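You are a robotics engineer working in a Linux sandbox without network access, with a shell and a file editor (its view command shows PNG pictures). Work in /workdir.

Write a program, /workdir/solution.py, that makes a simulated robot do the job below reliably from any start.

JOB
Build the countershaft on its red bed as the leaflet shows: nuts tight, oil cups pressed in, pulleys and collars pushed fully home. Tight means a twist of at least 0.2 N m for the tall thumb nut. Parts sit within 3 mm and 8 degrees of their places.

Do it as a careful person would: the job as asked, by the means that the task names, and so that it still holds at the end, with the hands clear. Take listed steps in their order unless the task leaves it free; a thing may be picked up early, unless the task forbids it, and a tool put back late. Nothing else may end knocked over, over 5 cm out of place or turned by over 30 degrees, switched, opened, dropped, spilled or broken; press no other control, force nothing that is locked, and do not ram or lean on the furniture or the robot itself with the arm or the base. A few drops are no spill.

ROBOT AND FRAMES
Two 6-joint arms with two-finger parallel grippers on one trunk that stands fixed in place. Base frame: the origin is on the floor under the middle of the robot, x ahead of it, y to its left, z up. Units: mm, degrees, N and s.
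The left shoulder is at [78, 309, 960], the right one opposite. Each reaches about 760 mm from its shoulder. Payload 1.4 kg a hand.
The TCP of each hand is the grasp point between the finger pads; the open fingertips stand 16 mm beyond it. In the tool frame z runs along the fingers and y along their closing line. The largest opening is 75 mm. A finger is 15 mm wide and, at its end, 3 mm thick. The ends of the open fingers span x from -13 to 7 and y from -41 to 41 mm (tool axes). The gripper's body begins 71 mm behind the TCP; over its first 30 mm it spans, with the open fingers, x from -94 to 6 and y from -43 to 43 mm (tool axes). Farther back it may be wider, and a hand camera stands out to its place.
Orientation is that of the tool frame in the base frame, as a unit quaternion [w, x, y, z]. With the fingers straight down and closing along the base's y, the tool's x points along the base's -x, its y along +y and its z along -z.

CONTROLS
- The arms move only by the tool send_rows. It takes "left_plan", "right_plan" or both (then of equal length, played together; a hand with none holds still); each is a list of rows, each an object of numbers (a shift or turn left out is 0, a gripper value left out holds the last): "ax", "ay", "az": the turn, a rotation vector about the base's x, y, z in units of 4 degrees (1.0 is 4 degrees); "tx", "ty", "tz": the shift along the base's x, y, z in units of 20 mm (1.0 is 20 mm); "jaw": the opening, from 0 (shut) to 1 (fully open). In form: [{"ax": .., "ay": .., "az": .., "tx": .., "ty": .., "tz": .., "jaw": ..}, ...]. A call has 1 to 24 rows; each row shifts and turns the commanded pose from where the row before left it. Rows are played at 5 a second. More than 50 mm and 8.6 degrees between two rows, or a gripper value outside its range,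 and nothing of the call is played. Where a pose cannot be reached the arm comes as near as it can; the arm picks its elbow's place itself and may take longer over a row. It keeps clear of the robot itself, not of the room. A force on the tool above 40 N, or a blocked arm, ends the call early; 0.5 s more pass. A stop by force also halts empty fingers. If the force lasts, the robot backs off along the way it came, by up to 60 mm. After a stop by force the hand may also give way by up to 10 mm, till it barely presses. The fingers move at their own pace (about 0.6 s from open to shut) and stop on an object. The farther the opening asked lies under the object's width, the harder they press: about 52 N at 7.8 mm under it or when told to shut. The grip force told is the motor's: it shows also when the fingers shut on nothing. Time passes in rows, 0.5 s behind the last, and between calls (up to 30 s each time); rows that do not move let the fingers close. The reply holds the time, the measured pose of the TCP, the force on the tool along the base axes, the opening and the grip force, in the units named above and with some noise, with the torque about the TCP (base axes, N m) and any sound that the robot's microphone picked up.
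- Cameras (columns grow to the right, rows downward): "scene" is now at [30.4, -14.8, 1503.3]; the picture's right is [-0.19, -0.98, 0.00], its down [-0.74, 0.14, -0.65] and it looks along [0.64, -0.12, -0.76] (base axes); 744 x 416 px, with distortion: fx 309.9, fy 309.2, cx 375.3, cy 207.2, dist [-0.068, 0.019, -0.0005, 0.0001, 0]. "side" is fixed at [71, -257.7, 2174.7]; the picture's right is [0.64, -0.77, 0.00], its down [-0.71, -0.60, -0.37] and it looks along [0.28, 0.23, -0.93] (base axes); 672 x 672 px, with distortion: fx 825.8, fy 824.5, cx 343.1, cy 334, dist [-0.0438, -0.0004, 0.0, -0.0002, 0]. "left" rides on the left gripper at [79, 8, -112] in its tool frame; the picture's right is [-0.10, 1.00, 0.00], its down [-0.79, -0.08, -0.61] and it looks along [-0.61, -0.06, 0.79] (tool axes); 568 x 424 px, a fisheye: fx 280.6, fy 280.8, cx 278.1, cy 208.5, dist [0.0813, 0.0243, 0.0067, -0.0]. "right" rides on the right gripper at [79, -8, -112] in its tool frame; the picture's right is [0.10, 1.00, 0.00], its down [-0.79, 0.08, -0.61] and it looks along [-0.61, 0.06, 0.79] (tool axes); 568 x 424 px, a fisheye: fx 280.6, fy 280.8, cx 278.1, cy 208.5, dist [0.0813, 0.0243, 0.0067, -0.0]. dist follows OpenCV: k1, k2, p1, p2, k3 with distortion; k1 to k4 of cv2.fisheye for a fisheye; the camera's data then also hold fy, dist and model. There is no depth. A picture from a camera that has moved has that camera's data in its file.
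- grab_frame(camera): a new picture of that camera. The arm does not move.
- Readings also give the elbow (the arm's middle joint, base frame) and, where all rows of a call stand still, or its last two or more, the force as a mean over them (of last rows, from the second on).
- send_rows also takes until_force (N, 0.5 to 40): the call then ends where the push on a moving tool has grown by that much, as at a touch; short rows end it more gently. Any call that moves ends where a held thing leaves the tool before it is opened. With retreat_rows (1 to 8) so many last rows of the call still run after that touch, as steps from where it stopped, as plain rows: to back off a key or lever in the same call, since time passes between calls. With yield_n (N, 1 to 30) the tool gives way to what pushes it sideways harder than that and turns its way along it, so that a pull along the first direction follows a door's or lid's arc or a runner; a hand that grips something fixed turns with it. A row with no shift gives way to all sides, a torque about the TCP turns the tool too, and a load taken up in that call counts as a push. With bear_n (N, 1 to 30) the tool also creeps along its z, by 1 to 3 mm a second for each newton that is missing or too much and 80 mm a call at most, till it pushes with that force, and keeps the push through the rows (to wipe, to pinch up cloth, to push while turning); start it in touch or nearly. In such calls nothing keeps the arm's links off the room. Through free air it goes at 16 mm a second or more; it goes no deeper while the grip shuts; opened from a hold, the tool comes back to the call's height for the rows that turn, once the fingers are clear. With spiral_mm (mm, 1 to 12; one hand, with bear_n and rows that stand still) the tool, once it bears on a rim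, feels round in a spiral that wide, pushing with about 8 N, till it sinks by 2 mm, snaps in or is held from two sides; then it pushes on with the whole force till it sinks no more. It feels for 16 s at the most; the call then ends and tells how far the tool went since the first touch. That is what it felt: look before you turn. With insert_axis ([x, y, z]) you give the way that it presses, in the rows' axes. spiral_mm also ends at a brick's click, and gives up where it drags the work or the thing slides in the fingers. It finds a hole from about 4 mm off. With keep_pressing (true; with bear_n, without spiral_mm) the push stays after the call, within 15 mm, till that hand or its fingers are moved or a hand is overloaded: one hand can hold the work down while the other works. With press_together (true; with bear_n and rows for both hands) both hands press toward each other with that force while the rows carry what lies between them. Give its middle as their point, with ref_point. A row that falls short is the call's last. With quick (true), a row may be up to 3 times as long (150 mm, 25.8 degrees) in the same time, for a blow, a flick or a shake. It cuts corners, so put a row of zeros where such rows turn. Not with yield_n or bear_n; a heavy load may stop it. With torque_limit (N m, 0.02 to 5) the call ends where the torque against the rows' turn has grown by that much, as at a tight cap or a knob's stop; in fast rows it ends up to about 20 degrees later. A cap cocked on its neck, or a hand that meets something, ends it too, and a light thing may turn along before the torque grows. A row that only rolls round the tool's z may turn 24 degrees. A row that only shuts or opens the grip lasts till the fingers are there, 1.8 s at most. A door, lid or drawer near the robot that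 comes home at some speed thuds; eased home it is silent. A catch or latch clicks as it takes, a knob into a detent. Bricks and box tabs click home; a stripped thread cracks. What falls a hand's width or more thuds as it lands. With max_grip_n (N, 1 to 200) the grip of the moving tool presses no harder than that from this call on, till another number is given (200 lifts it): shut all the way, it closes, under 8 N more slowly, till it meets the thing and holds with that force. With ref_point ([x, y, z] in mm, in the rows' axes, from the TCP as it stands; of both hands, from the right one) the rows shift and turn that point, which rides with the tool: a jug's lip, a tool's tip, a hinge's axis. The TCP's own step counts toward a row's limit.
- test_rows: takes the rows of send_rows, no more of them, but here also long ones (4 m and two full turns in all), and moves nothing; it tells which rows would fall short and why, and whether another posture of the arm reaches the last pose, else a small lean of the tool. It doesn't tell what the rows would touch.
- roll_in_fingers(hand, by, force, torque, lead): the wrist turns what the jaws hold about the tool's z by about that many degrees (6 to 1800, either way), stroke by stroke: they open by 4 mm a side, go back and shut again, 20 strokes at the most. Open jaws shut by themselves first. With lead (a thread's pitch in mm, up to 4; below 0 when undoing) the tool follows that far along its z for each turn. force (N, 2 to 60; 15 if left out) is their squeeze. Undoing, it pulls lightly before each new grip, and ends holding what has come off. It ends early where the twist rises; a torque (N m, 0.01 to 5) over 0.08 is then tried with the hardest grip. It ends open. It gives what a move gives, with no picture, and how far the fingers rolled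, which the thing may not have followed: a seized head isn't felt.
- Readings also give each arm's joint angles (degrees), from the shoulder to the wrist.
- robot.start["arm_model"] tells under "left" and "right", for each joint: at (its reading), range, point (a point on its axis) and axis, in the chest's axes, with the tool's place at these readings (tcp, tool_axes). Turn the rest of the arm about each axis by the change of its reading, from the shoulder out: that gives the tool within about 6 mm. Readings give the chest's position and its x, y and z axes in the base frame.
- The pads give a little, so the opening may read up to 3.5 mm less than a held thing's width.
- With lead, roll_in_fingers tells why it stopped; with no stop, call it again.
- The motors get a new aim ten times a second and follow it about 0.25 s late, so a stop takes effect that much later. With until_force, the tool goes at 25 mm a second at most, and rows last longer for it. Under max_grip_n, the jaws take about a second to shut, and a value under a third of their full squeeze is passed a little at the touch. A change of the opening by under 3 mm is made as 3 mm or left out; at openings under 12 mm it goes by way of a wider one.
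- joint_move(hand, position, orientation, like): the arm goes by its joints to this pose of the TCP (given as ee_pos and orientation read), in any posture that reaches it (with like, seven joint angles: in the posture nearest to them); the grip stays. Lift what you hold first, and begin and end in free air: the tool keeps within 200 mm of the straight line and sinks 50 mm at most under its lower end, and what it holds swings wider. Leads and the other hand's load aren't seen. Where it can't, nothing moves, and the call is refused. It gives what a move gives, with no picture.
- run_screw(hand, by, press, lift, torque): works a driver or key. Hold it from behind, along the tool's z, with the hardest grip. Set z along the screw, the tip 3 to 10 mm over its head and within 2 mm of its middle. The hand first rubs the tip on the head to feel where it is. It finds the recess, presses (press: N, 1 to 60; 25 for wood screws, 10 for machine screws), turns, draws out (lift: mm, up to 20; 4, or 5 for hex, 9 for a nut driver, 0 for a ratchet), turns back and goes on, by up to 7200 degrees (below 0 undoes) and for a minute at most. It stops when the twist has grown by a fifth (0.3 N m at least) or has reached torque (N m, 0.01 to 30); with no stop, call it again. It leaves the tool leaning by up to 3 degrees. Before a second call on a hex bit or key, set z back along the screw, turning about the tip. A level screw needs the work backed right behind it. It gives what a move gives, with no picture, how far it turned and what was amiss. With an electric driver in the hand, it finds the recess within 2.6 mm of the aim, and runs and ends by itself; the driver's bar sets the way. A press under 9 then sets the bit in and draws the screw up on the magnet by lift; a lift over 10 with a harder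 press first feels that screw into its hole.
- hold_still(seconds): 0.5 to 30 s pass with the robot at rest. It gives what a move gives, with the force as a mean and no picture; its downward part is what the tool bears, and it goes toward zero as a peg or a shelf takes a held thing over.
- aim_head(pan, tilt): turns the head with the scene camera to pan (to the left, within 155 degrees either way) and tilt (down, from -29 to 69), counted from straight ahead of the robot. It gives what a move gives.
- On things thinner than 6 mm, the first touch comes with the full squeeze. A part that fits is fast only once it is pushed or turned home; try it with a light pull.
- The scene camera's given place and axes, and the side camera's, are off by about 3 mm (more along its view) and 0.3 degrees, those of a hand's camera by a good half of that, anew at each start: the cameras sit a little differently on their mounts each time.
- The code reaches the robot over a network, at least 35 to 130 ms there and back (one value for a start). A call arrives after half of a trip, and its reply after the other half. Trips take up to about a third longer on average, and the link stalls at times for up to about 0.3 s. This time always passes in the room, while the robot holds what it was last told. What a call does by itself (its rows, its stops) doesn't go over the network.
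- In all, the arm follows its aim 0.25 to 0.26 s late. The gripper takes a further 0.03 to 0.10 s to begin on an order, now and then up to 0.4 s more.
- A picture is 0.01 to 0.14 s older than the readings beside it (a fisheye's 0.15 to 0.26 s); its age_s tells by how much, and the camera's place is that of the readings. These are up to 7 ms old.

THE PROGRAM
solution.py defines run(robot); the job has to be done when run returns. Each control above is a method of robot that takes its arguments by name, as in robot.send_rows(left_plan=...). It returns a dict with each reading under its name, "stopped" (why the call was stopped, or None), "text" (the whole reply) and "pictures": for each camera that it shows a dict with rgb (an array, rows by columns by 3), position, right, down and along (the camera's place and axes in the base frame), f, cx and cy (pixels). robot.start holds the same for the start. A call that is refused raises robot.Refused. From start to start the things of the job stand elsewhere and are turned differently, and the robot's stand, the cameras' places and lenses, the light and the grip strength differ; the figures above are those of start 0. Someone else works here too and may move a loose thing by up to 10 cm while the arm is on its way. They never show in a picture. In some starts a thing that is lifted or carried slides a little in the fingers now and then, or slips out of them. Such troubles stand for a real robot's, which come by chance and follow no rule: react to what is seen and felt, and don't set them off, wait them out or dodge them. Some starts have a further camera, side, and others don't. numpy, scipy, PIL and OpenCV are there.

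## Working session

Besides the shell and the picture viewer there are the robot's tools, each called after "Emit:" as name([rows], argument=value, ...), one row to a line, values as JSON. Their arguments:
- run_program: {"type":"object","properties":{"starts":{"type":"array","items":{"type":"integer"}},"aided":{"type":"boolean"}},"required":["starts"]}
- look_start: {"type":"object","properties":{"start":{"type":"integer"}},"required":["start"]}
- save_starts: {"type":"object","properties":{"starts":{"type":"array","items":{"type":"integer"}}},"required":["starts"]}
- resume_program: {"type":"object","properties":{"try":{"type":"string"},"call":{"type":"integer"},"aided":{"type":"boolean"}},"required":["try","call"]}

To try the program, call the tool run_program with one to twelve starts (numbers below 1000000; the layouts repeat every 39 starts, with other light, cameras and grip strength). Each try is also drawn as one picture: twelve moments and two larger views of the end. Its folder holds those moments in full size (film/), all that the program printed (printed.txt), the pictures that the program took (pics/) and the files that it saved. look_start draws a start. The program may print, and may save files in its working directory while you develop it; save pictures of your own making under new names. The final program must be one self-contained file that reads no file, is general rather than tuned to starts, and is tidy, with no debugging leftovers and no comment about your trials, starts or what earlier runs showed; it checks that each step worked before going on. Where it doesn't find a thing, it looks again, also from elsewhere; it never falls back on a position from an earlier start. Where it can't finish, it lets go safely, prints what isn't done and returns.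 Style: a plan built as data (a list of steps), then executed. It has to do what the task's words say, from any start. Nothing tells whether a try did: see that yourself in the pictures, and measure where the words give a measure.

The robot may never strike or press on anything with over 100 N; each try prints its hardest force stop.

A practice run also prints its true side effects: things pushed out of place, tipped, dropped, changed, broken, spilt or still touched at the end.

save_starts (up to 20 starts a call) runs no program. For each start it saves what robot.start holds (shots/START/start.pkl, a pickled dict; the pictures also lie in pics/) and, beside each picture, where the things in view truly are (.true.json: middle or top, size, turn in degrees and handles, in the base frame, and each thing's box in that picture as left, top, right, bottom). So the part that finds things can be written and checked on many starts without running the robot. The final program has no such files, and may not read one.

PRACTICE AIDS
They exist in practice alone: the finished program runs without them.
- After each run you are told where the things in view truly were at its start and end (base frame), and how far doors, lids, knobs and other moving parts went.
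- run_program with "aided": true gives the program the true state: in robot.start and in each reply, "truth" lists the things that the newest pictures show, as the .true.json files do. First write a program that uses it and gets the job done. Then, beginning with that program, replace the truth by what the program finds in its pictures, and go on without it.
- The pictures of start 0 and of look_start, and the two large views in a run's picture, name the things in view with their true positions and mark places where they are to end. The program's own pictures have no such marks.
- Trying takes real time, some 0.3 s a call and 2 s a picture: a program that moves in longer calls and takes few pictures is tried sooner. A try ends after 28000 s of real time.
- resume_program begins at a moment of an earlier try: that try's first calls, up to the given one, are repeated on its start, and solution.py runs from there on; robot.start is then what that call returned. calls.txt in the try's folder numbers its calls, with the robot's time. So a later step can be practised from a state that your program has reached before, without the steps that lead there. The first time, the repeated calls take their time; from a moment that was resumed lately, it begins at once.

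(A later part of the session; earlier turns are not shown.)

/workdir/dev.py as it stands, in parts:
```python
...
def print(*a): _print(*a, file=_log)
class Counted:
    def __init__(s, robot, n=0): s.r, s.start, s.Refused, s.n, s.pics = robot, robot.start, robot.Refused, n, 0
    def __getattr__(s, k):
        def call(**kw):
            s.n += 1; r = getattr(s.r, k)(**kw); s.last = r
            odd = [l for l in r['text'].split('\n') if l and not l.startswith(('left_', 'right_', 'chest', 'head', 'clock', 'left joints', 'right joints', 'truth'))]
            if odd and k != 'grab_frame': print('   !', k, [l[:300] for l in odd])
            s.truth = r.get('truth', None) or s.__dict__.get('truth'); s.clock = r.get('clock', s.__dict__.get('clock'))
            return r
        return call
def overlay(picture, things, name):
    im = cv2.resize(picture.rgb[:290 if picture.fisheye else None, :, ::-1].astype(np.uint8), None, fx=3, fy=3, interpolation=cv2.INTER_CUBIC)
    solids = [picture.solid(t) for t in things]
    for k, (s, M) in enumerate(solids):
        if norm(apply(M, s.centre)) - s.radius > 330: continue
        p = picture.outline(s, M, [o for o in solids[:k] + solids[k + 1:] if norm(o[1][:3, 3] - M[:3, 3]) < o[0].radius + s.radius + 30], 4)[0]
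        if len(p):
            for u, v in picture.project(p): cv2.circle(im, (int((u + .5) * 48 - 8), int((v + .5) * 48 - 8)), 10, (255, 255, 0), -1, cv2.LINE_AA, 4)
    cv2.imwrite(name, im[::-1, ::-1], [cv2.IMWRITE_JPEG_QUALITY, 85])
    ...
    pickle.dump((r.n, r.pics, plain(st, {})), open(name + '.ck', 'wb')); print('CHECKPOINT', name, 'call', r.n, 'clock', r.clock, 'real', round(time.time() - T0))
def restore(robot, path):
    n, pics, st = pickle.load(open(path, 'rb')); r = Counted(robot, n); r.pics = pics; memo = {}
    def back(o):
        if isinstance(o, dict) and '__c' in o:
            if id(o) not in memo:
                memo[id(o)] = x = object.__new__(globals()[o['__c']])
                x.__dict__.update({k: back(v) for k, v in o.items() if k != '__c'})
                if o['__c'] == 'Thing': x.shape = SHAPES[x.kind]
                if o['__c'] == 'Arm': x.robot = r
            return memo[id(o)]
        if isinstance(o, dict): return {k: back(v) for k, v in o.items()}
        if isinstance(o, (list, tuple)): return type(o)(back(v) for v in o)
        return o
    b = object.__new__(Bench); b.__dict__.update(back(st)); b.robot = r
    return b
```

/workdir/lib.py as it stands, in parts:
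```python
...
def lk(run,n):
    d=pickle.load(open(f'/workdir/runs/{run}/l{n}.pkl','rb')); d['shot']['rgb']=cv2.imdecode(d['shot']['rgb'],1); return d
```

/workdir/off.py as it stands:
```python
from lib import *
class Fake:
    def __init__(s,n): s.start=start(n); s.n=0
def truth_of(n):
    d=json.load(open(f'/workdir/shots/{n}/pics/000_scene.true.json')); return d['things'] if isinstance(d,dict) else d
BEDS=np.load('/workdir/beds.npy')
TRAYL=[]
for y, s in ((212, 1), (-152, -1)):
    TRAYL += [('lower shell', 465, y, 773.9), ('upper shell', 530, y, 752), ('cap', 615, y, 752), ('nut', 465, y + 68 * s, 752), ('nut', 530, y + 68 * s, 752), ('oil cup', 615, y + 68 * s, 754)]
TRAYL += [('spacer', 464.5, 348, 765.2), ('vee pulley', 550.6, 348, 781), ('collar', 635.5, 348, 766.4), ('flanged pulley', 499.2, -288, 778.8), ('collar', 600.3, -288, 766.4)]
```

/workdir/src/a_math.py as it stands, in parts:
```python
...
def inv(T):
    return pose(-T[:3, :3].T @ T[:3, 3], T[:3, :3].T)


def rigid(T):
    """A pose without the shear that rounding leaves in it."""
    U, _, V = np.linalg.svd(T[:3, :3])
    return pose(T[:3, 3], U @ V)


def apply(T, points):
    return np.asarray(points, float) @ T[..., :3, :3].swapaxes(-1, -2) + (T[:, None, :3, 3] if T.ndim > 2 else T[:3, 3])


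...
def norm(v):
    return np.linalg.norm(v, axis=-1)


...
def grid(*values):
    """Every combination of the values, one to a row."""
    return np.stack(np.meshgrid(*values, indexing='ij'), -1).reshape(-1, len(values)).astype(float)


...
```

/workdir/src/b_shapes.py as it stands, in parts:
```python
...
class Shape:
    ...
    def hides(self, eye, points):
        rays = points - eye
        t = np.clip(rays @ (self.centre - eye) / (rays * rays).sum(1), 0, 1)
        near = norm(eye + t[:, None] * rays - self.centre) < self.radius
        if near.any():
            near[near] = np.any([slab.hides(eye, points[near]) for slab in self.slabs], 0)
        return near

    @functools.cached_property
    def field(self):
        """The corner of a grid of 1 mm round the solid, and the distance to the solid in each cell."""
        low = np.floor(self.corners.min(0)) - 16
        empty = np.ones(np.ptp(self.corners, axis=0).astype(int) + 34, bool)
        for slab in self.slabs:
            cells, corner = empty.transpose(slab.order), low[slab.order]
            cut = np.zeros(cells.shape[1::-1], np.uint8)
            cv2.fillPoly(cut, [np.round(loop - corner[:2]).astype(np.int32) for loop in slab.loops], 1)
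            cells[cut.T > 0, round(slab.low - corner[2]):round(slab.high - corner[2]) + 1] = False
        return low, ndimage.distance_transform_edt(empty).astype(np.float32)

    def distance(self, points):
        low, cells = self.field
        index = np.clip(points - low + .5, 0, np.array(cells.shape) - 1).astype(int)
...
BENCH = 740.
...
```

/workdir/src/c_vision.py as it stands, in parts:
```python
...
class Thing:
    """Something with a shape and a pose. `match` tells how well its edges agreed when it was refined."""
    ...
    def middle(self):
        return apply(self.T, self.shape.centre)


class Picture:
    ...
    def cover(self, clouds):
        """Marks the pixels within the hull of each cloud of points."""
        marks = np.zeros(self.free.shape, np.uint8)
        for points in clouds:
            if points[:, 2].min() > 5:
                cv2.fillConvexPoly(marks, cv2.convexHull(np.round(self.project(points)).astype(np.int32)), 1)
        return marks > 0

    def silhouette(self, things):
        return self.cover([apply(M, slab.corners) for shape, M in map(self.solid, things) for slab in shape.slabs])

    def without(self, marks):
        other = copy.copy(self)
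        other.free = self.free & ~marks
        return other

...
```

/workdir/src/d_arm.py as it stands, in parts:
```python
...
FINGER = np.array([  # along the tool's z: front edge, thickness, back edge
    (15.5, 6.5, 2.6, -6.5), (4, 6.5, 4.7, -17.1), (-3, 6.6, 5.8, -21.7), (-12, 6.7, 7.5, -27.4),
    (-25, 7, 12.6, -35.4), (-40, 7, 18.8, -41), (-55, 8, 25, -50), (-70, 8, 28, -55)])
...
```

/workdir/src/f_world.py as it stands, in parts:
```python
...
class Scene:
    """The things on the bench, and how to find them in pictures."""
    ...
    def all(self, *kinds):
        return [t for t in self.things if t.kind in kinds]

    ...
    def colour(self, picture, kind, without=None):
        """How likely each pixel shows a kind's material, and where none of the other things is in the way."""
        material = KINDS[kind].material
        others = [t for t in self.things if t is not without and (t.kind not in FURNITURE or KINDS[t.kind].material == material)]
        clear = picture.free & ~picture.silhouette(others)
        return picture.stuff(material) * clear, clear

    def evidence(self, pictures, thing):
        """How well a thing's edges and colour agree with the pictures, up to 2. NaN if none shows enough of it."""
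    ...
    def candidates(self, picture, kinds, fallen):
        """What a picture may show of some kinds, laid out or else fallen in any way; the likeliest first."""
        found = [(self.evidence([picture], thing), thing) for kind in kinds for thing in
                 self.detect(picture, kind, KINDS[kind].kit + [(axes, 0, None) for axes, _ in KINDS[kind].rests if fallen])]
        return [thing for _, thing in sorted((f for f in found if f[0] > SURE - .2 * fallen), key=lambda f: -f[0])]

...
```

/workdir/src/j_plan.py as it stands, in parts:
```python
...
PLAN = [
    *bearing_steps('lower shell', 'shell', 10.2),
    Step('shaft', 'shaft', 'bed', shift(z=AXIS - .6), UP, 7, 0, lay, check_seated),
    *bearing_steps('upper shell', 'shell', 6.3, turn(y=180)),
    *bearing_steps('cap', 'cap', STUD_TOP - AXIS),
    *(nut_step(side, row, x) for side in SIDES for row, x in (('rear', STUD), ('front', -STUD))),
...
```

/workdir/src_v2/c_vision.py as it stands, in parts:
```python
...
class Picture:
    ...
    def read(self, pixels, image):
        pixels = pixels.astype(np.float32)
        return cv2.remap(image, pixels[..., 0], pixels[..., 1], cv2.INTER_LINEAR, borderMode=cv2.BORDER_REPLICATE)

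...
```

Emit:
run_program(starts=[1,2,22,25,5,18,24,11,30,33,14,37], aided=true)

```text
start 1: the program ran to its end; ended at 51 s after 37 calls; force stops 0; side effects: none; picture: runs/031_start1/film.png
truly, at the start (base frame, mm): countershaft bed middle [637.0, 26.0, 786.0], turned -69.0 degrees; bearing shell middle [465.0, 212.0, 765.0], turned -90.0 degrees; bearing shell middle [530.0, 212.0, 761.0], turned -90.0 degrees; bearing cap middle [615.0, 212.0, 765.0], turned -90.0 degrees; bearing shell middle [465.0, -152.0, 765.0], turned -90.0 degrees; bearing shell middle [530.0, -152.0, 761.0], turned -90.0 degrees; bearing cap middle [615.0, -152.0, 765.0], turned -90.0 degrees; stepped countershaft middle [488.0, 32.0, 774.0], turned -97.0 degrees; brass spacer ring middle [465.0, 348.0, 765.0], turned -90.0 degrees; vee pulley middle [551.0, 348.0, 781.0], turned -90.0 degrees; black stop collar middle [636.0, 348.0, 767.0], turned -90.0 degrees; flanged belt pulley middle [499.0, -288.0, 779.0], turned -90.0 degrees; black stop collar middle [600.0, -288.0, 767.0], turned -90.0 degrees; tall thumb nut middle [465.0, 280.0, 766.0], turned -90.0 degrees; tall thumb nut middle [530.0, 280.0, 766.0], turned -90.0 degrees; oil cup middle [615.0, 280.0, 769.0], turned -90.0 degrees
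truly, at the end (base frame, mm): countershaft bed middle [637.0, 26.0, 786.0], turned -69.0 degrees; bearing shell middle [465.0, 212.0, 765.0], turned -90.0 degrees; bearing shell middle [530.0, 212.0, 761.0], turned -90.0 degrees; bearing cap middle [615.0, 212.0, 765.0], turned -90.0 degrees; bearing shell middle [465.0, -152.0, 765.0], turned -90.0 degrees; bearing shell middle [530.0, -152.0, 761.0], turned -90.0 degrees; bearing cap middle [615.0, -152.0, 765.0], turned -90.0 degrees; stepped countershaft middle [488.0, 32.0, 774.0], turned -97.0 degrees; brass spacer ring middle [465.0, 348.0, 765.0], turned -90.0 degrees; vee pulley middle [551.0, 348.0, 781.0], turned -90.0 degrees; black stop collar middle [636.0, 348.0, 767.0], turned -90.0 degrees; flanged belt pulley middle [499.0, -288.0, 779.0], turned -90.0 degrees; black stop collar middle [600.0, -288.0, 767.0], turned -90.0 degrees; tall thumb nut middle [465.0, 280.0, 766.0], turned -90.0 degrees; tall thumb nut middle [530.0, 280.0, 766.0], turned -90.0 degrees; oil cup middle [615.0, 280.0, 769.0], turned -90.0 degrees

start 2: the program ran to its end; ended at 52 s after 37 calls; force stops 0; side effects: none; picture: runs/031_start2/film.png
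truly, at the start (base frame, mm): countershaft bed middle [620.0, 20.0, 786.0], turned -84.0 degrees; bearing shell middle [465.0, 212.0, 765.0], turned -90.0 degrees; bearing shell middle [530.0, 212.0, 761.0], turned -90.0 degrees; bearing cap middle [615.0, 212.0, 765.0], turned -90.0 degrees; bearing shell middle [465.0, -152.0, 765.0], turned -90.0 degrees; bearing shell middle [530.0, -152.0, 761.0], turned -90.0 degrees; bearing cap middle [615.0, -152.0, 765.0], turned -90.0 degrees; stepped countershaft middle [492.0, 29.0, 774.0], turned -79.0 degrees; brass spacer ring middle [465.0, 348.0, 765.0], turned -90.0 degrees; vee pulley middle [551.0, 348.0, 781.0], turned -90.0 degrees; black stop collar middle [636.0, 348.0, 767.0], turned -90.0 degrees; flanged belt pulley middle [499.0, -288.0, 779.0], turned -90.0 degrees; black stop collar middle [600.0, -288.0, 767.0], turned -90.0 degrees; tall thumb nut middle [465.0, 280.0, 766.0], turned -90.0 degrees; tall thumb nut middle [530.0, 280.0, 766.0], turned -90.0 degrees; oil cup middle [615.0, 280.0, 769.0], turned -90.0 degrees
truly, at the end (base frame, mm): countershaft bed middle [620.0, 20.0, 786.0], turned -84.0 degrees; bearing shell middle [465.0, 212.0, 765.0], turned -90.0 degrees; bearing shell middle [530.0, 212.0, 761.0], turned -90.0 degrees; bearing cap middle [615.0, 212.0, 765.0], turned -90.0 degrees; bearing shell middle [465.0, -152.0, 765.0], turned -90.0 degrees; bearing shell middle [530.0, -152.0, 761.0], turned -90.0 degrees; bearing cap middle [615.0, -152.0, 765.0], turned -90.0 degrees; stepped countershaft middle [492.0, 29.0, 774.0], turned -79.0 degrees; brass spacer ring middle [465.0, 348.0, 765.0], turned -90.0 degrees; vee pulley middle [551.0, 348.0, 781.0], turned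 -90.0 degrees; black stop collar middle [636.0, 348.0, 767.0], turned -90.0 degrees; flanged belt pulley middle [499.0, -288.0, 779.0], turned -90.0 degrees; black stop collar middle [600.0, -288.0, 767.0], turned -90.0 degrees; tall thumb nut middle [465.0, 280.0, 766.0], turned -90.0 degrees; tall thumb nut middle [530.0, 280.0, 766.0], turned -90.0 degrees; oil cup middle [615.0, 280.0, 769.0], turned -90.0 degrees

start 22: the program ran to its end; ended at 52 s after 37 calls; force stops 0; side effects: none; picture: runs/031_start22/film.png
truly, at the start (base frame, mm): countershaft bed middle [634.0, 41.0, 786.0], turned -109.0 degrees; bearing shell middle [469.0, 208.0, 765.0], turned -89.0 degrees; bearing shell middle [534.0, 209.0, 761.0], turned -89.0 degrees; bearing cap middle [619.0, 211.0, 765.0], turned -89.0 degrees; bearing shell middle [469.0, -151.0, 765.0], turned -90.0 degrees; bearing shell middle [534.0, -151.0, 761.0], turned -90.0 degrees; bearing cap middle [619.0, -151.0, 765.0], turned -90.0 degrees; stepped countershaft middle [480.0, 30.0, 774.0], turned -90.0 degrees; brass spacer ring middle [466.0, 344.0, 765.0], turned -89.0 degrees; vee pulley middle [552.0, 346.0, 781.0], turned -89.0 degrees; black stop collar middle [637.0, 347.0, 767.0], turned -89.0 degrees; flanged belt pulley middle [504.0, -287.0, 779.0], turned -90.0 degrees; black stop collar middle [605.0, -287.0, 767.0], turned -90.0 degrees; tall thumb nut middle [468.0, 276.0, 766.0], turned -89.0 degrees; tall thumb nut middle [533.0, 277.0, 766.0], turned -89.0 degrees; oil cup middle [618.0, 279.0, 769.0], turned -89.0 degrees
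truly, at the end (base frame, mm): countershaft bed middle [634.0, 41.0, 786.0], turned -109.0 degrees; bearing shell middle [469.0, 208.0, 765.0], turned -89.0 degrees; bearing shell middle [534.0, 209.0, 761.0], turned -89.0 degrees; bearing cap middle [619.0, 211.0, 765.0], turned -89.0 degrees; bearing shell middle [469.0, -151.0, 765.0], turned -90.0 degrees; bearing shell middle [534.0, -151.0, 761.0], turned -90.0 degrees; bearing cap middle [619.0, -151.0, 765.0], turned -90.0 degrees; stepped countershaft middle [480.0, 30.0, 774.0], turned -90.0 degrees; brass spacer ring middle [466.0, 344.0, 765.0], turned -89.0 degrees; vee pulley middle [552.0, 346.0, 781.0], turned -89.0 degrees; black stop collar middle [637.0, 347.0, 767.0], turned -89.0 degrees; flanged belt pulley middle [504.0, -287.0, 779.0], turned -90.0 degrees; black stop collar middle [605.0, -287.0, 767.0], turned -90.0 degrees; tall thumb nut middle [468.0, 276.0, 766.0], turned -89.0 degrees; tall thumb nut middle [533.0, 277.0, 766.0], turned -89.0 degrees; oil cup middle [618.0, 279.0, 769.0], turned -89.0 degrees

start 25: the program ran to its end; ended at 52 s after 37 calls; force stops 0; side effects: none; picture: runs/031_start25/film.png
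truly, at the start (base frame, mm): countershaft bed middle [630.0, 35.0, 786.0], turned -61.0 degrees; bearing shell middle [465.0, 212.0, 765.0], turned -90.0 degrees; bearing shell middle [530.0, 212.0, 761.0], turned -90.0 degrees; bearing cap middle [615.0, 212.0, 765.0], turned -90.0 degrees; bearing shell middle [468.0, -156.0, 765.0], turned -90.0 degrees; bearing shell middle [533.0, -157.0, 761.0], turned -90.0 degrees; bearing cap middle [618.0, -157.0, 765.0], turned -90.0 degrees; stepped countershaft middle [476.0, 24.0, 774.0], turned -80.0 degrees; brass spacer ring middle [465.0, 348.0, 765.0], turned -90.0 degrees; vee pulley middle [551.0, 348.0, 781.0], turned -90.0 degrees; black stop collar middle [636.0, 348.0, 767.0], turned -90.0 degrees; flanged belt pulley middle [501.0, -292.0, 779.0], turned -90.0 degrees; black stop collar middle [603.0, -293.0, 767.0], turned -90.0 degrees; tall thumb nut middle [465.0, 280.0, 766.0], turned -90.0 degrees; tall thumb nut middle [530.0, 280.0, 766.0], turned -90.0 degrees; oil cup middle [615.0, 280.0, 769.0], turned -90.0 degrees
truly, at the end (base frame, mm): countershaft bed middle [630.0, 35.0, 786.0], turned -61.0 degrees; bearing shell middle [465.0, 212.0, 765.0], turned -90.0 degrees; bearing shell middle [530.0, 212.0, 761.0], turned -90.0 degrees; bearing cap middle [615.0, 212.0, 765.0], turned -90.0 degrees; bearing shell middle [468.0, -156.0, 765.0], turned -90.0 degrees; bearing shell middle [533.0, -157.0, 761.0], turned -90.0 degrees; bearing cap middle [618.0, -157.0, 765.0], turned -90.0 degrees; stepped countershaft middle [476.0, 24.0, 774.0], turned -80.0 degrees; brass spacer ring middle [465.0, 348.0, 765.0], turned -90.0 degrees; vee pulley middle [551.0, 348.0, 781.0], turned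 -90.0 degrees; black stop collar middle [636.0, 348.0, 767.0], turned -90.0 degrees; flanged belt pulley middle [501.0, -292.0, 779.0], turned -90.0 degrees; black stop collar middle [603.0, -293.0, 767.0], turned -90.0 degrees; tall thumb nut middle [465.0, 280.0, 766.0], turned -90.0 degrees; tall thumb nut middle [530.0, 280.0, 766.0], turned -90.0 degrees; oil cup middle [615.0, 280.0, 769.0], turned -90.0 degrees

start 5: the program ran to its end; ended at 52 s after 37 calls; force stops 0; side effects: none; picture: runs/031_start5/film.png
truly, at the start (base frame, mm): countershaft bed middle [632.0, 40.0, 786.0], turned -119.0 degrees; bearing shell middle [465.0, 212.0, 765.0], turned -90.0 degrees; bearing shell middle [530.0, 212.0, 761.0], turned -90.0 degrees; bearing cap middle [615.0, 212.0, 765.0], turned -90.0 degrees; bearing shell middle [465.0, -152.0, 765.0], turned -90.0 degrees; bearing shell middle [530.0, -152.0, 761.0], turned -90.0 degrees; bearing cap middle [615.0, -152.0, 765.0], turned -90.0 degrees; stepped countershaft middle [463.0, 35.0, 774.0], turned -92.0 degrees; brass spacer ring middle [465.0, 348.0, 765.0], turned -90.0 degrees; vee pulley middle [551.0, 348.0, 781.0], turned -90.0 degrees; black stop collar middle [636.0, 348.0, 767.0], turned -90.0 degrees; flanged belt pulley middle [499.0, -288.0, 779.0], turned -90.0 degrees; black stop collar middle [600.0, -288.0, 767.0], turned -90.0 degrees; tall thumb nut middle [465.0, 280.0, 766.0], turned -90.0 degrees; tall thumb nut middle [530.0, 280.0, 766.0], turned -90.0 degrees; oil cup middle [615.0, 280.0, 769.0], turned -90.0 degrees
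truly, at the end (base frame, mm): countershaft bed middle [632.0, 40.0, 786.0], turned -119.0 degrees; bearing shell middle [465.0, 212.0, 765.0], turned -90.0 degrees; bearing shell middle [530.0, 212.0, 761.0], turned -90.0 degrees; bearing cap middle [615.0, 212.0, 765.0], turned -90.0 degrees; bearing shell middle [465.0, -152.0, 765.0], turned -90.0 degrees; bearing shell middle [530.0, -152.0, 761.0], turned -90.0 degrees; bearing cap middle [615.0, -152.0, 765.0], turned -90.0 degrees; stepped countershaft middle [463.0, 35.0, 774.0], turned -92.0 degrees; brass spacer ring middle [465.0, 348.0, 765.0], turned -90.0 degrees; vee pulley middle [551.0, 348.0, 781.0], turned -90.0 degrees; black stop collar middle [636.0, 348.0, 767.0], turned -90.0 degrees; flanged belt pulley middle [499.0, -288.0, 779.0], turned -90.0 degrees; black stop collar middle [600.0, -288.0, 767.0], turned -90.0 degrees; tall thumb nut middle [465.0, 280.0, 766.0], turned -90.0 degrees; tall thumb nut middle [530.0, 280.0, 766.0], turned -90.0 degrees; oil cup middle [615.0, 280.0, 769.0], turned -90.0 degrees

start 18: the program ran to its end; ended at 54 s after 37 calls; force stops 0; side effects: none; picture: runs/031_start18/film.png
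truly, at the start (base frame, mm): countershaft bed middle [640.0, 45.0, 786.0], turned -122.0 degrees; bearing shell middle [465.0, 212.0, 765.0], turned -90.0 degrees; bearing shell middle [530.0, 212.0, 761.0], turned -90.0 degrees; bearing cap middle [615.0, 212.0, 765.0], turned -90.0 degrees; bearing shell middle [465.0, -152.0, 765.0], turned -90.0 degrees; bearing shell middle [530.0, -152.0, 761.0], turned -90.0 degrees; bearing cap middle [615.0, -152.0, 765.0], turned -90.0 degrees; stepped countershaft middle [459.0, 32.0, 774.0], turned -88.0 degrees; brass spacer ring middle [465.0, 348.0, 765.0], turned -90.0 degrees; vee pulley middle [551.0, 348.0, 781.0], turned -90.0 degrees; black stop collar middle [636.0, 348.0, 767.0], turned -90.0 degrees; flanged belt pulley middle [499.0, -288.0, 779.0], turned -90.0 degrees; black stop collar middle [600.0, -288.0, 767.0], turned -90.0 degrees; tall thumb nut middle [465.0, 280.0, 766.0], turned -90.0 degrees; tall thumb nut middle [530.0, 280.0, 766.0], turned -90.0 degrees; oil cup middle [615.0, 280.0, 769.0], turned -90.0 degrees
truly, at the end (base frame, mm): countershaft bed middle [640.0, 45.0, 786.0], turned -122.0 degrees; bearing shell middle [465.0, 212.0, 765.0], turned -90.0 degrees; bearing shell middle [530.0, 212.0, 761.0], turned -90.0 degrees; bearing cap middle [615.0, 212.0, 765.0], turned -90.0 degrees; bearing shell middle [465.0, -152.0, 765.0], turned -90.0 degrees; bearing shell middle [530.0, -152.0, 761.0], turned -90.0 degrees; bearing cap middle [615.0, -152.0, 765.0], turned -90.0 degrees; stepped countershaft middle [459.0, 32.0, 774.0], turned -88.0 degrees; brass spacer ring middle [465.0, 348.0, 765.0], turned -90.0 degrees; vee pulley middle [551.0, 348.0, 781.0], turned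 -90.0 degrees; black stop collar middle [636.0, 348.0, 767.0], turned -90.0 degrees; flanged belt pulley middle [499.0, -288.0, 779.0], turned -90.0 degrees; black stop collar middle [600.0, -288.0, 767.0], turned -90.0 degrees; tall thumb nut middle [465.0, 280.0, 766.0], turned -90.0 degrees; tall thumb nut middle [530.0, 280.0, 766.0], turned -90.0 degrees; oil cup middle [615.0, 280.0, 769.0], turned -90.0 degrees

start 24: the program ran to its end; ended at 54 s after 37 calls; force stops 0; side effects: none; picture: runs/031_start24/film.png
truly, at the start (base frame, mm): countershaft bed middle [608.0, 14.0, 786.0], turned -103.0 degrees; bearing shell middle [465.0, 212.0, 765.0], turned -90.0 degrees; bearing shell middle [530.0, 212.0, 761.0], turned -90.0 degrees; bearing cap middle [615.0, 212.0, 765.0], turned -90.0 degrees; bearing shell middle [470.0, -156.0, 765.0], turned -89.0 degrees; bearing shell middle [535.0, -154.0, 761.0], turned -89.0 degrees; bearing cap middle [620.0, -153.0, 765.0], turned -89.0 degrees; stepped countershaft middle [463.0, 26.0, 774.0], turned -77.0 degrees; brass spacer ring middle [465.0, 348.0, 765.0], turned -90.0 degrees; vee pulley middle [551.0, 348.0, 781.0], turned -90.0 degrees; black stop collar middle [636.0, 348.0, 767.0], turned -90.0 degrees; flanged belt pulley middle [507.0, -291.0, 779.0], turned -89.0 degrees; black stop collar middle [608.0, -289.0, 767.0], turned -89.0 degrees; tall thumb nut middle [465.0, 280.0, 766.0], turned -90.0 degrees; tall thumb nut middle [530.0, 280.0, 766.0], turned -90.0 degrees; oil cup middle [615.0, 280.0, 769.0], turned -90.0 degrees
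truly, at the end (base frame, mm): countershaft bed middle [608.0, 14.0, 786.0], turned -103.0 degrees; bearing shell middle [465.0, 212.0, 765.0], turned -90.0 degrees; bearing shell middle [530.0, 212.0, 761.0], turned -90.0 degrees; bearing cap middle [615.0, 212.0, 765.0], turned -90.0 degrees; bearing shell middle [470.0, -156.0, 765.0], turned -89.0 degrees; bearing shell middle [535.0, -154.0, 761.0], turned -89.0 degrees; bearing cap middle [620.0, -153.0, 765.0], turned -89.0 degrees; stepped countershaft middle [463.0, 26.0, 774.0], turned -77.0 degrees; brass spacer ring middle [465.0, 348.0, 765.0], turned -90.0 degrees; vee pulley middle [551.0, 348.0, 781.0], turned -90.0 degrees; black stop collar middle [636.0, 348.0, 767.0], turned -90.0 degrees; flanged belt pulley middle [507.0, -291.0, 779.0], turned -89.0 degrees; black stop collar middle [608.0, -289.0, 767.0], turned -89.0 degrees; tall thumb nut middle [465.0, 280.0, 766.0], turned -90.0 degrees; tall thumb nut middle [530.0, 280.0, 766.0], turned -90.0 degrees; oil cup middle [615.0, 280.0, 769.0], turned -90.0 degrees

start 11: the program ran to its end; ended at 53 s after 37 calls; force stops 0; side effects: none; picture: runs/031_start11/film.png
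truly, at the start (base frame, mm): countershaft bed middle [598.0, 58.0, 786.0], turned -90.0 degrees; bearing shell middle [465.0, 212.0, 765.0], turned -90.0 degrees; bearing shell middle [530.0, 212.0, 761.0], turned -90.0 degrees; bearing cap middle [615.0, 212.0, 765.0], turned -90.0 degrees; bearing shell middle [465.0, -152.0, 765.0], turned -90.0 degrees; bearing shell middle [530.0, -152.0, 761.0], turned -90.0 degrees; bearing cap middle [615.0, -152.0, 765.0], turned -90.0 degrees; stepped countershaft middle [456.0, 26.0, 774.0], turned -85.0 degrees; brass spacer ring middle [465.0, 348.0, 765.0], turned -90.0 degrees; vee pulley middle [551.0, 348.0, 781.0], turned -90.0 degrees; black stop collar middle [636.0, 348.0, 767.0], turned -90.0 degrees; flanged belt pulley middle [499.0, -288.0, 779.0], turned -90.0 degrees; black stop collar middle [600.0, -288.0, 767.0], turned -90.0 degrees; tall thumb nut middle [465.0, 280.0, 766.0], turned -90.0 degrees; tall thumb nut middle [530.0, 280.0, 766.0], turned -90.0 degrees; oil cup middle [615.0, 280.0, 769.0], turned -90.0 degrees
truly, at the end (base frame, mm): countershaft bed middle [598.0, 58.0, 786.0], turned -90.0 degrees; bearing shell middle [465.0, 212.0, 765.0], turned -90.0 degrees; bearing shell middle [530.0, 212.0, 761.0], turned -90.0 degrees; bearing cap middle [615.0, 212.0, 765.0], turned -90.0 degrees; bearing shell middle [465.0, -152.0, 765.0], turned -90.0 degrees; bearing shell middle [530.0, -152.0, 761.0], turned -90.0 degrees; bearing cap middle [615.0, -152.0, 765.0], turned -90.0 degrees; stepped countershaft middle [456.0, 26.0, 774.0], turned -85.0 degrees; brass spacer ring middle [465.0, 348.0, 765.0], turned -90.0 degrees; vee pulley middle [551.0, 348.0, 781.0], turned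 -90.0 degrees; black stop collar middle [636.0, 348.0, 767.0], turned -90.0 degrees; flanged belt pulley middle [499.0, -288.0, 779.0], turned -90.0 degrees; black stop collar middle [600.0, -288.0, 767.0], turned -90.0 degrees; tall thumb nut middle [465.0, 280.0, 766.0], turned -90.0 degrees; tall thumb nut middle [530.0, 280.0, 766.0], turned -90.0 degrees; oil cup middle [615.0, 280.0, 769.0], turned -90.0 degrees

start 30: the program ran to its end; ended at 51 s after 37 calls; force stops 0; side effects: none; picture: runs/031_start30/film.png
truly, at the start (base frame, mm): countershaft bed middle [594.0, 62.0, 786.0], turned -83.0 degrees; bearing shell middle [465.0, 212.0, 765.0], turned -90.0 degrees; bearing shell middle [530.0, 212.0, 761.0], turned -90.0 degrees; bearing cap middle [615.0, 212.0, 765.0], turned -90.0 degrees; bearing shell middle [470.0, -151.0, 765.0], turned -90.0 degrees; bearing shell middle [535.0, -151.0, 761.0], turned -90.0 degrees; bearing cap middle [620.0, -150.0, 765.0], turned -90.0 degrees; stepped countershaft middle [457.0, 28.0, 774.0], turned -85.0 degrees; brass spacer ring middle [465.0, 348.0, 765.0], turned -90.0 degrees; vee pulley middle [551.0, 348.0, 781.0], turned -90.0 degrees; black stop collar middle [636.0, 348.0, 767.0], turned -90.0 degrees; flanged belt pulley middle [505.0, -287.0, 779.0], turned -90.0 degrees; black stop collar middle [606.0, -286.0, 767.0], turned -90.0 degrees; tall thumb nut middle [465.0, 280.0, 766.0], turned -90.0 degrees; tall thumb nut middle [530.0, 280.0, 766.0], turned -90.0 degrees; oil cup middle [615.0, 280.0, 769.0], turned -90.0 degrees
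truly, at the end (base frame, mm): countershaft bed middle [594.0, 62.0, 786.0], turned -83.0 degrees; bearing shell middle [465.0, 212.0, 765.0], turned -90.0 degrees; bearing shell middle [530.0, 212.0, 761.0], turned -90.0 degrees; bearing cap middle [615.0, 212.0, 765.0], turned -90.0 degrees; bearing shell middle [470.0, -151.0, 765.0], turned -90.0 degrees; bearing shell middle [535.0, -151.0, 761.0], turned -90.0 degrees; bearing cap middle [620.0, -150.0, 765.0], turned -90.0 degrees; stepped countershaft middle [457.0, 28.0, 774.0], turned -85.0 degrees; brass spacer ring middle [465.0, 348.0, 765.0], turned -90.0 degrees; vee pulley middle [551.0, 348.0, 781.0], turned -90.0 degrees; black stop collar middle [636.0, 348.0, 767.0], turned -90.0 degrees; flanged belt pulley middle [505.0, -287.0, 779.0], turned -90.0 degrees; black stop collar middle [606.0, -286.0, 767.0], turned -90.0 degrees; tall thumb nut middle [465.0, 280.0, 766.0], turned -90.0 degrees; tall thumb nut middle [530.0, 280.0, 766.0], turned -90.0 degrees; oil cup middle [615.0, 280.0, 769.0], turned -90.0 degrees

start 33: the program ran to its end; ended at 54 s after 37 calls; force stops 0; side effects: none; picture: runs/031_start33/film.png
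truly, at the start (base frame, mm): countershaft bed middle [626.0, 14.0, 786.0], turned -109.0 degrees; bearing shell middle [465.0, 212.0, 765.0], turned -90.0 degrees; bearing shell middle [530.0, 212.0, 761.0], turned -90.0 degrees; bearing cap middle [615.0, 212.0, 765.0], turned -90.0 degrees; bearing shell middle [465.0, -152.0, 765.0], turned -90.0 degrees; bearing shell middle [530.0, -152.0, 761.0], turned -90.0 degrees; bearing cap middle [615.0, -152.0, 765.0], turned -90.0 degrees; stepped countershaft middle [456.0, 32.0, 774.0], turned -97.0 degrees; brass spacer ring middle [465.0, 348.0, 765.0], turned -90.0 degrees; vee pulley middle [551.0, 348.0, 781.0], turned -90.0 degrees; black stop collar middle [636.0, 348.0, 767.0], turned -90.0 degrees; flanged belt pulley middle [499.0, -288.0, 779.0], turned -90.0 degrees; black stop collar middle [600.0, -288.0, 767.0], turned -90.0 degrees; tall thumb nut middle [465.0, 280.0, 766.0], turned -90.0 degrees; tall thumb nut middle [530.0, 280.0, 766.0], turned -90.0 degrees; oil cup middle [615.0, 280.0, 769.0], turned -90.0 degrees
truly, at the end (base frame, mm): countershaft bed middle [626.0, 14.0, 786.0], turned -109.0 degrees; bearing shell middle [465.0, 212.0, 765.0], turned -90.0 degrees; bearing shell middle [530.0, 212.0, 761.0], turned -90.0 degrees; bearing cap middle [615.0, 212.0, 765.0], turned -90.0 degrees; bearing shell middle [465.0, -152.0, 765.0], turned -90.0 degrees; bearing shell middle [530.0, -152.0, 761.0], turned -90.0 degrees; bearing cap middle [615.0, -152.0, 765.0], turned -90.0 degrees; stepped countershaft middle [456.0, 32.0, 774.0], turned -97.0 degrees; brass spacer ring middle [465.0, 348.0, 765.0], turned -90.0 degrees; vee pulley middle [551.0, 348.0, 781.0], turned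 -90.0 degrees; black stop collar middle [636.0, 348.0, 767.0], turned -90.0 degrees; flanged belt pulley middle [499.0, -288.0, 779.0], turned -90.0 degrees; black stop collar middle [600.0, -288.0, 767.0], turned -90.0 degrees; tall thumb nut middle [465.0, 280.0, 766.0], turned -90.0 degrees; tall thumb nut middle [530.0, 280.0, 766.0], turned -90.0 degrees; oil cup middle [615.0, 280.0, 769.0], turned -90.0 degrees

start 14: the program ran to its end; ended at 53 s after 37 calls; force stops 0; side effects: none; picture: runs/031_start14/film.png
truly, at the start (base frame, mm): countershaft bed middle [588.0, 6.0, 786.0], turned -93.0 degrees; bearing shell middle [470.0, 213.0, 765.0], turned -89.0 degrees; bearing shell middle [535.0, 214.0, 761.0], turned -89.0 degrees; bearing cap middle [620.0, 215.0, 765.0], turned -89.0 degrees; bearing shell middle [465.0, -152.0, 765.0], turned -90.0 degrees; bearing shell middle [530.0, -152.0, 761.0], turned -90.0 degrees; bearing cap middle [615.0, -152.0, 765.0], turned -90.0 degrees; stepped countershaft middle [480.0, 30.0, 774.0], turned -90.0 degrees; brass spacer ring middle [467.0, 349.0, 765.0], turned -89.0 degrees; vee pulley middle [553.0, 350.0, 781.0], turned -89.0 degrees; black stop collar middle [638.0, 351.0, 767.0], turned -89.0 degrees; flanged belt pulley middle [499.0, -288.0, 779.0], turned -90.0 degrees; black stop collar middle [600.0, -288.0, 767.0], turned -90.0 degrees; tall thumb nut middle [469.0, 281.0, 766.0], turned -89.0 degrees; tall thumb nut middle [534.0, 282.0, 766.0], turned -89.0 degrees; oil cup middle [619.0, 283.0, 769.0], turned -89.0 degrees
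truly, at the end (base frame, mm): countershaft bed middle [588.0, 6.0, 786.0], turned -93.0 degrees; bearing shell middle [470.0, 213.0, 765.0], turned -89.0 degrees; bearing shell middle [535.0, 214.0, 761.0], turned -89.0 degrees; bearing cap middle [620.0, 215.0, 765.0], turned -89.0 degrees; bearing shell middle [465.0, -152.0, 765.0], turned -90.0 degrees; bearing shell middle [530.0, -152.0, 761.0], turned -90.0 degrees; bearing cap middle [615.0, -152.0, 765.0], turned -90.0 degrees; stepped countershaft middle [480.0, 30.0, 774.0], turned -90.0 degrees; brass spacer ring middle [467.0, 349.0, 765.0], turned -89.0 degrees; vee pulley middle [553.0, 350.0, 781.0], turned -89.0 degrees; black stop collar middle [638.0, 351.0, 767.0], turned -89.0 degrees; flanged belt pulley middle [499.0, -288.0, 779.0], turned -90.0 degrees; black stop collar middle [600.0, -288.0, 767.0], turned -90.0 degrees; tall thumb nut middle [469.0, 281.0, 766.0], turned -89.0 degrees; tall thumb nut middle [534.0, 282.0, 766.0], turned -89.0 degrees; oil cup middle [619.0, 283.0, 769.0], turned -89.0 degrees

start 37: the program ran to its end; ended at 51 s after 37 calls; force stops 0; side effects: none; picture: runs/031_start37/film.png
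truly, at the start (base frame, mm): countershaft bed middle [639.0, 15.0, 786.0], turned -74.0 degrees; bearing shell middle [465.0, 212.0, 765.0], turned -90.0 degrees; bearing shell middle [530.0, 212.0, 761.0], turned -90.0 degrees; bearing cap middle [615.0, 212.0, 765.0], turned -90.0 degrees; bearing shell middle [465.0, -158.0, 765.0], turned -89.0 degrees; bearing shell middle [530.0, -157.0, 761.0], turned -89.0 degrees; bearing cap middle [615.0, -155.0, 765.0], turned -89.0 degrees; stepped countershaft middle [480.0, 24.0, 774.0], turned -71.0 degrees; brass spacer ring middle [465.0, 348.0, 765.0], turned -90.0 degrees; vee pulley middle [551.0, 348.0, 781.0], turned -90.0 degrees; black stop collar middle [636.0, 348.0, 767.0], turned -90.0 degrees; flanged belt pulley middle [502.0, -294.0, 779.0], turned -89.0 degrees; black stop collar middle [603.0, -291.0, 767.0], turned -89.0 degrees; tall thumb nut middle [465.0, 280.0, 766.0], turned -90.0 degrees; tall thumb nut middle [530.0, 280.0, 766.0], turned -90.0 degrees; oil cup middle [615.0, 280.0, 769.0], turned -90.0 degrees
truly, at the end (base frame, mm): countershaft bed middle [639.0, 15.0, 786.0], turned -74.0 degrees; bearing shell middle [465.0, 212.0, 765.0], turned -90.0 degrees; bearing shell middle [530.0, 212.0, 761.0], turned -90.0 degrees; bearing cap middle [615.0, 212.0, 765.0], turned -90.0 degrees; bearing shell middle [465.0, -158.0, 765.0], turned -89.0 degrees; bearing shell middle [530.0, -157.0, 761.0], turned -89.0 degrees; bearing cap middle [615.0, -155.0, 765.0], turned -89.0 degrees; stepped countershaft middle [480.0, 24.0, 774.0], turned -71.0 degrees; brass spacer ring middle [465.0, 348.0, 765.0], turned -90.0 degrees; vee pulley middle [551.0, 348.0, 781.0], turned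 -90.0 degrees; black stop collar middle [636.0, 348.0, 767.0], turned -90.0 degrees; flanged belt pulley middle [502.0, -294.0, 779.0], turned -89.0 degrees; black stop collar middle [603.0, -291.0, 767.0], turned -89.0 degrees; tall thumb nut middle [465.0, 280.0, 766.0], turned -90.0 degrees; tall thumb nut middle [530.0, 280.0, 766.0], turned -90.0 degrees; oil cup middle [615.0, 280.0, 769.0], turned -90.0 degrees
```

```bash
cd /workdir; python3 - <<'EOF'
def sub(f,a,b,n=1):
    s=open(f).read(); assert s.count(a)>=1,(f,a); open(f,'w').write(s.replace(a,b) if n==0 else s.replace(a,b,n))
sub('src/c_vision.py','''    def without(self, marks):''','''    @functools.cached_property
    def bench(self):
        """Marks the pixels that have the work area behind them."""
        tiles = grid(range(370, 790, 35), range(-470, 560, 35), [BENCH])[:, None] + grid((0, 35), (0, 35), [0])
        return self.cover(apply(inv(self.T), tiles))

    def without(self, marks):''')
sub('src/f_world.py',"clear = picture.free & ~picture.silhouette(others)","clear = picture.free & picture.bench & ~picture.silhouette(others)")
EOF
cat >> off.py <<'EOF'
def pic(run,n):
    d=lk(run,n); p=Picture(d['shot']); p.T=rigid(d['after']@d['mount']); p.free[277:]=False; p.match=d['match']
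    z, front, thickness, back = FINGER.T
    sections = [np.array([np.c_[x, side * (d['opening'] / 2 + t), z] for x in (front, back) for t in (0 * z, thickness)]) for side in (-1, 1)]
    fingers = p.cover([apply(inv(d['mount']), s[:, k:k + 2].reshape(-1, 3)) for s in sections for k in range(len(z) - 1)])
    return p.without(ndimage.maximum_filter(fingers, 7)),p,d
class FR:
    def __init__(s): s.start=None; s.Refused=Exception
def ck(path):
    src=open('/workdir/dev.py').read(); g=dict(globals()); exec(src[src.index('class Counted'):src.index('def overlay')]+src[src.index('def restore'):],g)
    return g['restore'](FR(),path)
EOF
cat > t5.py <<'EOF'
from off import *
import lib,time
lib.print=lambda *a:None
ALL=collections.Counter(s.kind for s in PLAN)
for s in sys.argv[1:]:
    run='031_start'+s; b=ck(f'runs/{run}/stock.ck')
    off=b.placed['bed'].middle[:2]-BEDS[int(s)][:2]
    true=[(k.replace('lower ','').replace('upper ',''),np.array(p[:2])+off) for k,*p in TRAYL]
    for n in range(1,17):
        p,_,d=pic(run,n); sc=Scene(); sc.things=[Thing(k,T) for k,T,_,_ in lk(run,min(n+1,16))['things']]
        got={};false=[]
        for t in sc.candidates(p,ALL,False):
            e=sc.evidence([p],t); k=[i for i,(kind,xy) in enumerate(true) if kind==t.kind and norm(xy-t.middle[:2])<14]
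            if t.kind=='shaft' and norm(t.middle[:2]-sc.all('rest')[0].middle[:2])<10: k=[17]
            if k: got.setdefault(k[0],e)
            else: false.append((t.kind,round(e,2),t.middle.round()))
        print(s,'%2d'%n,'m%.2f'%p.match,' '.join('%3d'%(100*got[k]) if k in got else '  .' for k in (0,1,2,3,4,5,12,13,14,17,6,7,8,9,10,11,15,16)),false[:2],flush=True)
EOF
(python3 t5.py 1 2 22 25 5 18 > v/a.txt &  python3 t5.py 24 11 30 33 14 37 > v/b.txt; wait); python3 - <<'EOF'
import numpy as np,re
L=[l for f in 'ab' for l in open(f'/workdir/v/{f}.txt')]
print('view  lo  up cap nut nut cup spa vee col sha  lo  up cap nut nut cup fla col  (found of 12 / min)')
for n in range(1,17):
    R=[l.split() for l in L if int(l.split()[1])==n]
    V=np.array([[float(x) if x!='.' else np.nan for x in r[3:21]] for r in R])
    print('%2d'%n,' '.join('%2d/%3.0f'%((v==v).sum(),np.nanmedian(v)) if (v==v).any() else '     .' for v in V.T), min(r[2] for r in R))
for l in L:
    if '[(' in l: print(l[:6],l[l.index('[('):].strip().replace('array','').replace('np.float64','')[:120])
EOF
```

```text
view  lo  up cap nut nut cup spa vee col sha  lo  up cap nut nut cup fla col  (found of 12 / min)
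 1      .  2/149 11/177      .  3/151  5/129      .      .      .  2/148      .      .      .      .      .      .      .      . m0.69
 2  1/153 12/151      .      .  1/148      .      .      .      .  7/144      .      .      .      .      .      .      .      . m0.66
 3 12/161 12/150      . 12/156 12/150      . 12/122      .      .  1/144      .      .      .      .      .      .      .      . m0.64
 4      . 12/160 12/168      . 12/155  5/131      .      . 12/128      .      .      .      .      .      .      .      .      . m0.72
 5 12/152 12/143  1/117 12/141 12/147 12/124      . 12/134 12/134  7/139      .      .      .      .      .      .      .      . m0.72
 6 12/144  1/136      . 12/150 12/142      . 12/144      .      .  9/135      .      .      .      .      .      .      .      . m0.71
 7      . 11/159 12/174 12/130 12/152      . 12/143      .      .      .      .      .      .      .      .      .      .      . m0.64
 8 12/158 12/152      . 11/125 12/150      .      .  9/144      .      .      .      .      .      .      .      .      .      . m0.71
 9      .      .      .      .      .      .      .      .      .  5/146      .  2/130 12/179      .  1/152  8/132      .  1/142 m0.75
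10      .      .      .      .      .      .      .      .      . 11/147      . 11/165  4/170      .      .      .      .      . m0.66
11      .      .      .      .      .      .      .      .      .  2/146 12/150 12/142      . 12/156 12/148      . 12/144      . m0.64
12      .      .      .      .      .      .      .      .      .      .      . 12/151 12/168      . 12/154 12/128  2/114 12/142 m0.74
13      .      .      .      .      .      .      .      .      .  6/140 12/136 12/138      . 12/116 12/136 12/128 12/150 12/131 m0.65
14      .      .      .      .      .      .      .      .      .  4/130 12/139      .      . 12/140 12/138      . 12/140      . m0.68
15      .      .      .      .      .      .      .      .      .      .      . 12/160 12/176 12/157 12/156  2/126 12/152      . m0.73
16      .      .      .      .      .      .      .      .      .      . 12/144 12/144      .  9/153 12/150      . 12/158      . m0.76
1  3 m [('shell', (1.1), ([518., 222., 765.]))]
1  4 m [('spacer', (1.21), ([628., 280., 765.]))]
1  5 m [('spacer', (1.17), ([625., 274., 765.]))]
1  9 m [('spacer', (1.2), ([ 623., -222.,  765.])), ('spacer', (1.17), ([ 631., -217.,  765.]))]
1 11 m [('nut', (1.11), ([ 483., -286.,  766.]))]
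1 12 m [('spacer', (1.23), ([ 630., -219.,  765.])), ('spacer', (1.19), ([ 631., -211.,  765.]))]
1 13 m [('spacer', (1.23), ([ 630., -212.,  765.]))]
1 15 m [('nut', (1.12), ([ 599., -281.,  766.]))]
2  3 m [('shell', (1.14), ([523., 221., 765.]))]
2  4 m [('spacer', (1.19), ([631., 279., 765.])), ('spacer', (1.18), ([631., 287., 765.]))]
2  5 m [('spacer', (1.23), ([631., 272., 765.]))]
2  9 m [('nut', (1.1), ([ 599., -278.,  766.])), ('spacer', (1.09), ([ 629., -220.,  765.]))]
2 11 m [('collar', (1.12), ([ 476., -222.,  767.]))]
2 12 m [('spacer', (1.22), ([ 635., -219.,  765.])), ('spacer', (1.17), ([ 636., -214.,  765.]))]
2 13 m [('spacer', (1.27), ([ 634., -213.,  765.]))]
2 15 m [('vee pulley', (1.09), ([ 508., -302.,  781.]))]
22 11  [('flanged pulley', (1.15), ([ 509., -287.,  778.]))]
22 12  [('spacer', (1.12), ([ 629., -213.,  765.])), ('spacer', (1.1), ([ 625., -221.,  765.]))]
22 13  [('spacer', (1.18), ([ 624., -216.,  765.])), ('spacer', (1.17), ([ 621., -209.,  765.]))]
25  1  [('vee pulley', (1.16), ([476.,  34., 780.])), ('vee pulley', (1.11), ([477.,  35., 780.]))]
25  3  [('shell', (1.11), ([519., 220., 765.]))]
25  4  [('spacer', (1.17), ([628., 277., 765.])), ('spacer', (1.16), ([631., 285., 765.]))]
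25  5  [('spacer', (1.21), ([627., 271., 765.]))]
25  6  [('collar', (1.15), ([545., 345., 767.]))]
25  9  [('spacer', (1.13), ([ 623., -230.,  765.])), ('spacer', (1.12), ([ 623., -230.,  765.]))]
25 11  [('nut', (1.1), ([ 483., -291.,  766.]))]
25 12  [('spacer', (1.3), ([ 631., -227.,  765.])), ('spacer', (1.15), ([ 631., -219.,  765.]))]
25 13  [('spacer', (1.19), ([ 630., -221.,  765.]))]
25 15  [('vee pulley', (1.16), ([ 502., -288.,  781.]))]
5  3 m [('shell', (1.09), ([517., 216., 765.]))]
5  4 m [('spacer', (1.16), ([627., 281., 765.]))]
5  5 m [('spacer', (1.1), ([623., 267., 765.]))]
5  9 m [('spacer', (1.2), ([ 622., -230.,  765.])), ('spacer', (1.1), ([ 626., -226.,  765.]))]
5 10 m [('shell', (1.14), ([ 516., -149.,  765.]))]
5 13 m [('spacer', (1.32), ([ 628., -218.,  765.])), ('spacer', (1.21), ([ 623., -213.,  765.]))]
5 15 m [('vee pulley', (1.18), ([ 501., -291.,  781.]))]
18  1  [('vee pulley', (1.2), ([465.,  23., 780.])), ('vee pulley', (1.17), ([463.,  25., 780.]))]
18  4  [('spacer', (1.25), ([634., 282., 765.])), ('spacer', (1.18), ([635., 274., 765.]))]
18  5  [('spacer', (1.21), ([634., 274., 765.])), ('spacer', (1.14), ([629., 269., 765.]))]
18 12  [('spacer', (1.2), ([ 632., -224.,  765.])), ('spacer', (1.09), ([ 631., -216.,  765.]))]
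18 13  [('spacer', (1.19), ([ 633., -217.,  765.]))]
24  1  [('vee pulley', (1.17), ([452.,  38., 780.])), ('vee pulley', (1.13), ([457.,  18., 780.]))]
24  4  [('spacer', (1.14), ([618., 275., 765.]))]
24  5  [('spacer', (1.13), ([618., 275., 765.])), ('spacer', (1.12), ([617., 269., 765.]))]
24  6  [('collar', (1.11), ([541., 341., 767.])), ('collar', (1.1), ([544., 340., 767.]))]
24 10  [('shell', (1.09), ([ 511., -149.,  765.]))]
24 12  [('spacer', (1.13), ([ 623., -228.,  765.])), ('spacer', (1.11), ([ 626., -219.,  765.]))]
24 13  [('spacer', (1.22), ([ 625., -218.,  765.]))]
11  4  [('spacer', (1.18), ([627., 273., 765.])), ('spacer', (1.16), ([626., 280., 765.]))]
11 12  [('spacer', (1.15), ([ 628., -227.,  765.])), ('spacer', (1.11), ([ 633., -218.,  765.]))]
11 13  [('spacer', (1.1), ([ 630., -218.,  765.]))]
30  1  [('shaft', (1.54), ([454.,  31., 774.])), ('shaft', (1.53), ([454.,  31., 774.]))]
30  2  [('shaft', (1.52), ([454.,  30., 774.]))]
30  3  [('shell', (1.12), ([512., 214., 765.])), ('shell', (1.11), ([512., 214., 765.]))]
30  4  [('spacer', (1.19), ([623., 277., 765.]))]
30  5  [('spacer', (1.21), ([620., 269., 765.]))]
30  6  [('shaft', (1.15), ([459.,  -9., 774.]))]
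30  9  [('shaft', (1.51), ([455.,  28., 774.]))]
30 10  [('shaft', (1.54), ([455.,  28., 774.])), ('shaft', (1.54), ([455.,  28., 774.]))]
30 11  [('flanged pulley', (1.32), ([ 511., -289.,  778.])), ('collar', (1.09), ([ 471., -213.,  767.]))]
30 12  [('spacer', (1.21), ([ 630., -222.,  765.])), ('flanged pulley', (1.19), ([ 517., -286.,  778.]))]
30 13  [('shaft', (1.38), ([456.,  27., 774.])), ('shaft', (1.38), ([456.,  27., 774.]))]
33  4  [('spacer', (1.13), ([627., 279., 765.]))]
33  5  [('spacer', (1.15), ([626., 273., 765.]))]
33  9  [('spacer', (1.11), ([ 622., -219.,  765.]))]
33 10  [('shell', (1.09), ([ 517., -143.,  765.]))]
33 12  [('spacer', (1.27), ([ 630., -220.,  765.])), ('spacer', (1.15), ([ 626., -212.,  765.]))]
33 13  [('spacer', (1.17), ([ 627., -215.,  765.])), ('spacer', (1.15), ([ 626., -206.,  765.]))]
33 15  [('vee pulley', (1.19), ([ 504., -285.,  781.]))]
14  3  [('collar', (1.08), ([536., 355., 767.]))]
14  4  [('spacer', (1.22), ([624., 279., 765.])), ('spacer', (1.22), ([624., 287., 765.]))]
14 10  [('shell', (1.09), ([ 512., -145.,  765.]))]
14 11  [('shell', (1.08), ([ 512., -159.,  765.])), ('shell', (1.08), ([ 512., -159.,  765.]))]
14 12  [('spacer', (1.18), ([ 624., -223.,  765.])), ('spacer', (1.18), ([ 626., -215.,  765.]))]
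14 13  [('spacer', (1.17), ([ 621., -218.,  765.]))]
14 16  [('vee pulley', (1.15), ([ 491., -281.,  781.]))]
37  1  [('vee pulley', (1.22), ([485.,  19., 780.])), ('vee pulley', (1.2), ([491.,   5., 780.]))]
37  3  [('shell', (1.1), ([520., 218., 765.])), ('shell', (1.08), ([520., 219., 765.]))]
37  4  [('spacer', (1.2), ([628., 276., 765.]))]
37  8  [('flanged pulley', (1.08), ([554., 354., 778.]))]
37  9  [('spacer', (1.15), ([ 629., -224.,  765.])), ('nut', (1.11), ([ 603., -288.,  766.]))]
37 10  [('shell', (1.16), ([ 518., -151.,  765.]))]
37 11  [('shell', (1.11), ([ 519., -163.,  765.]))]
37 12  [('spacer', (1.24), ([ 632., -227.,  765.])), ('spacer', (1.14), ([ 634., -218.,  765.]))]
37 13  [('spacer', (1.22), ([ 630., -220.,  765.])), ('vee pulley', (1.11), ([ 511., -283.,  781.]))]
37 15  [('collar', (1.08), ([ 540., -220.,  767.]))]
```

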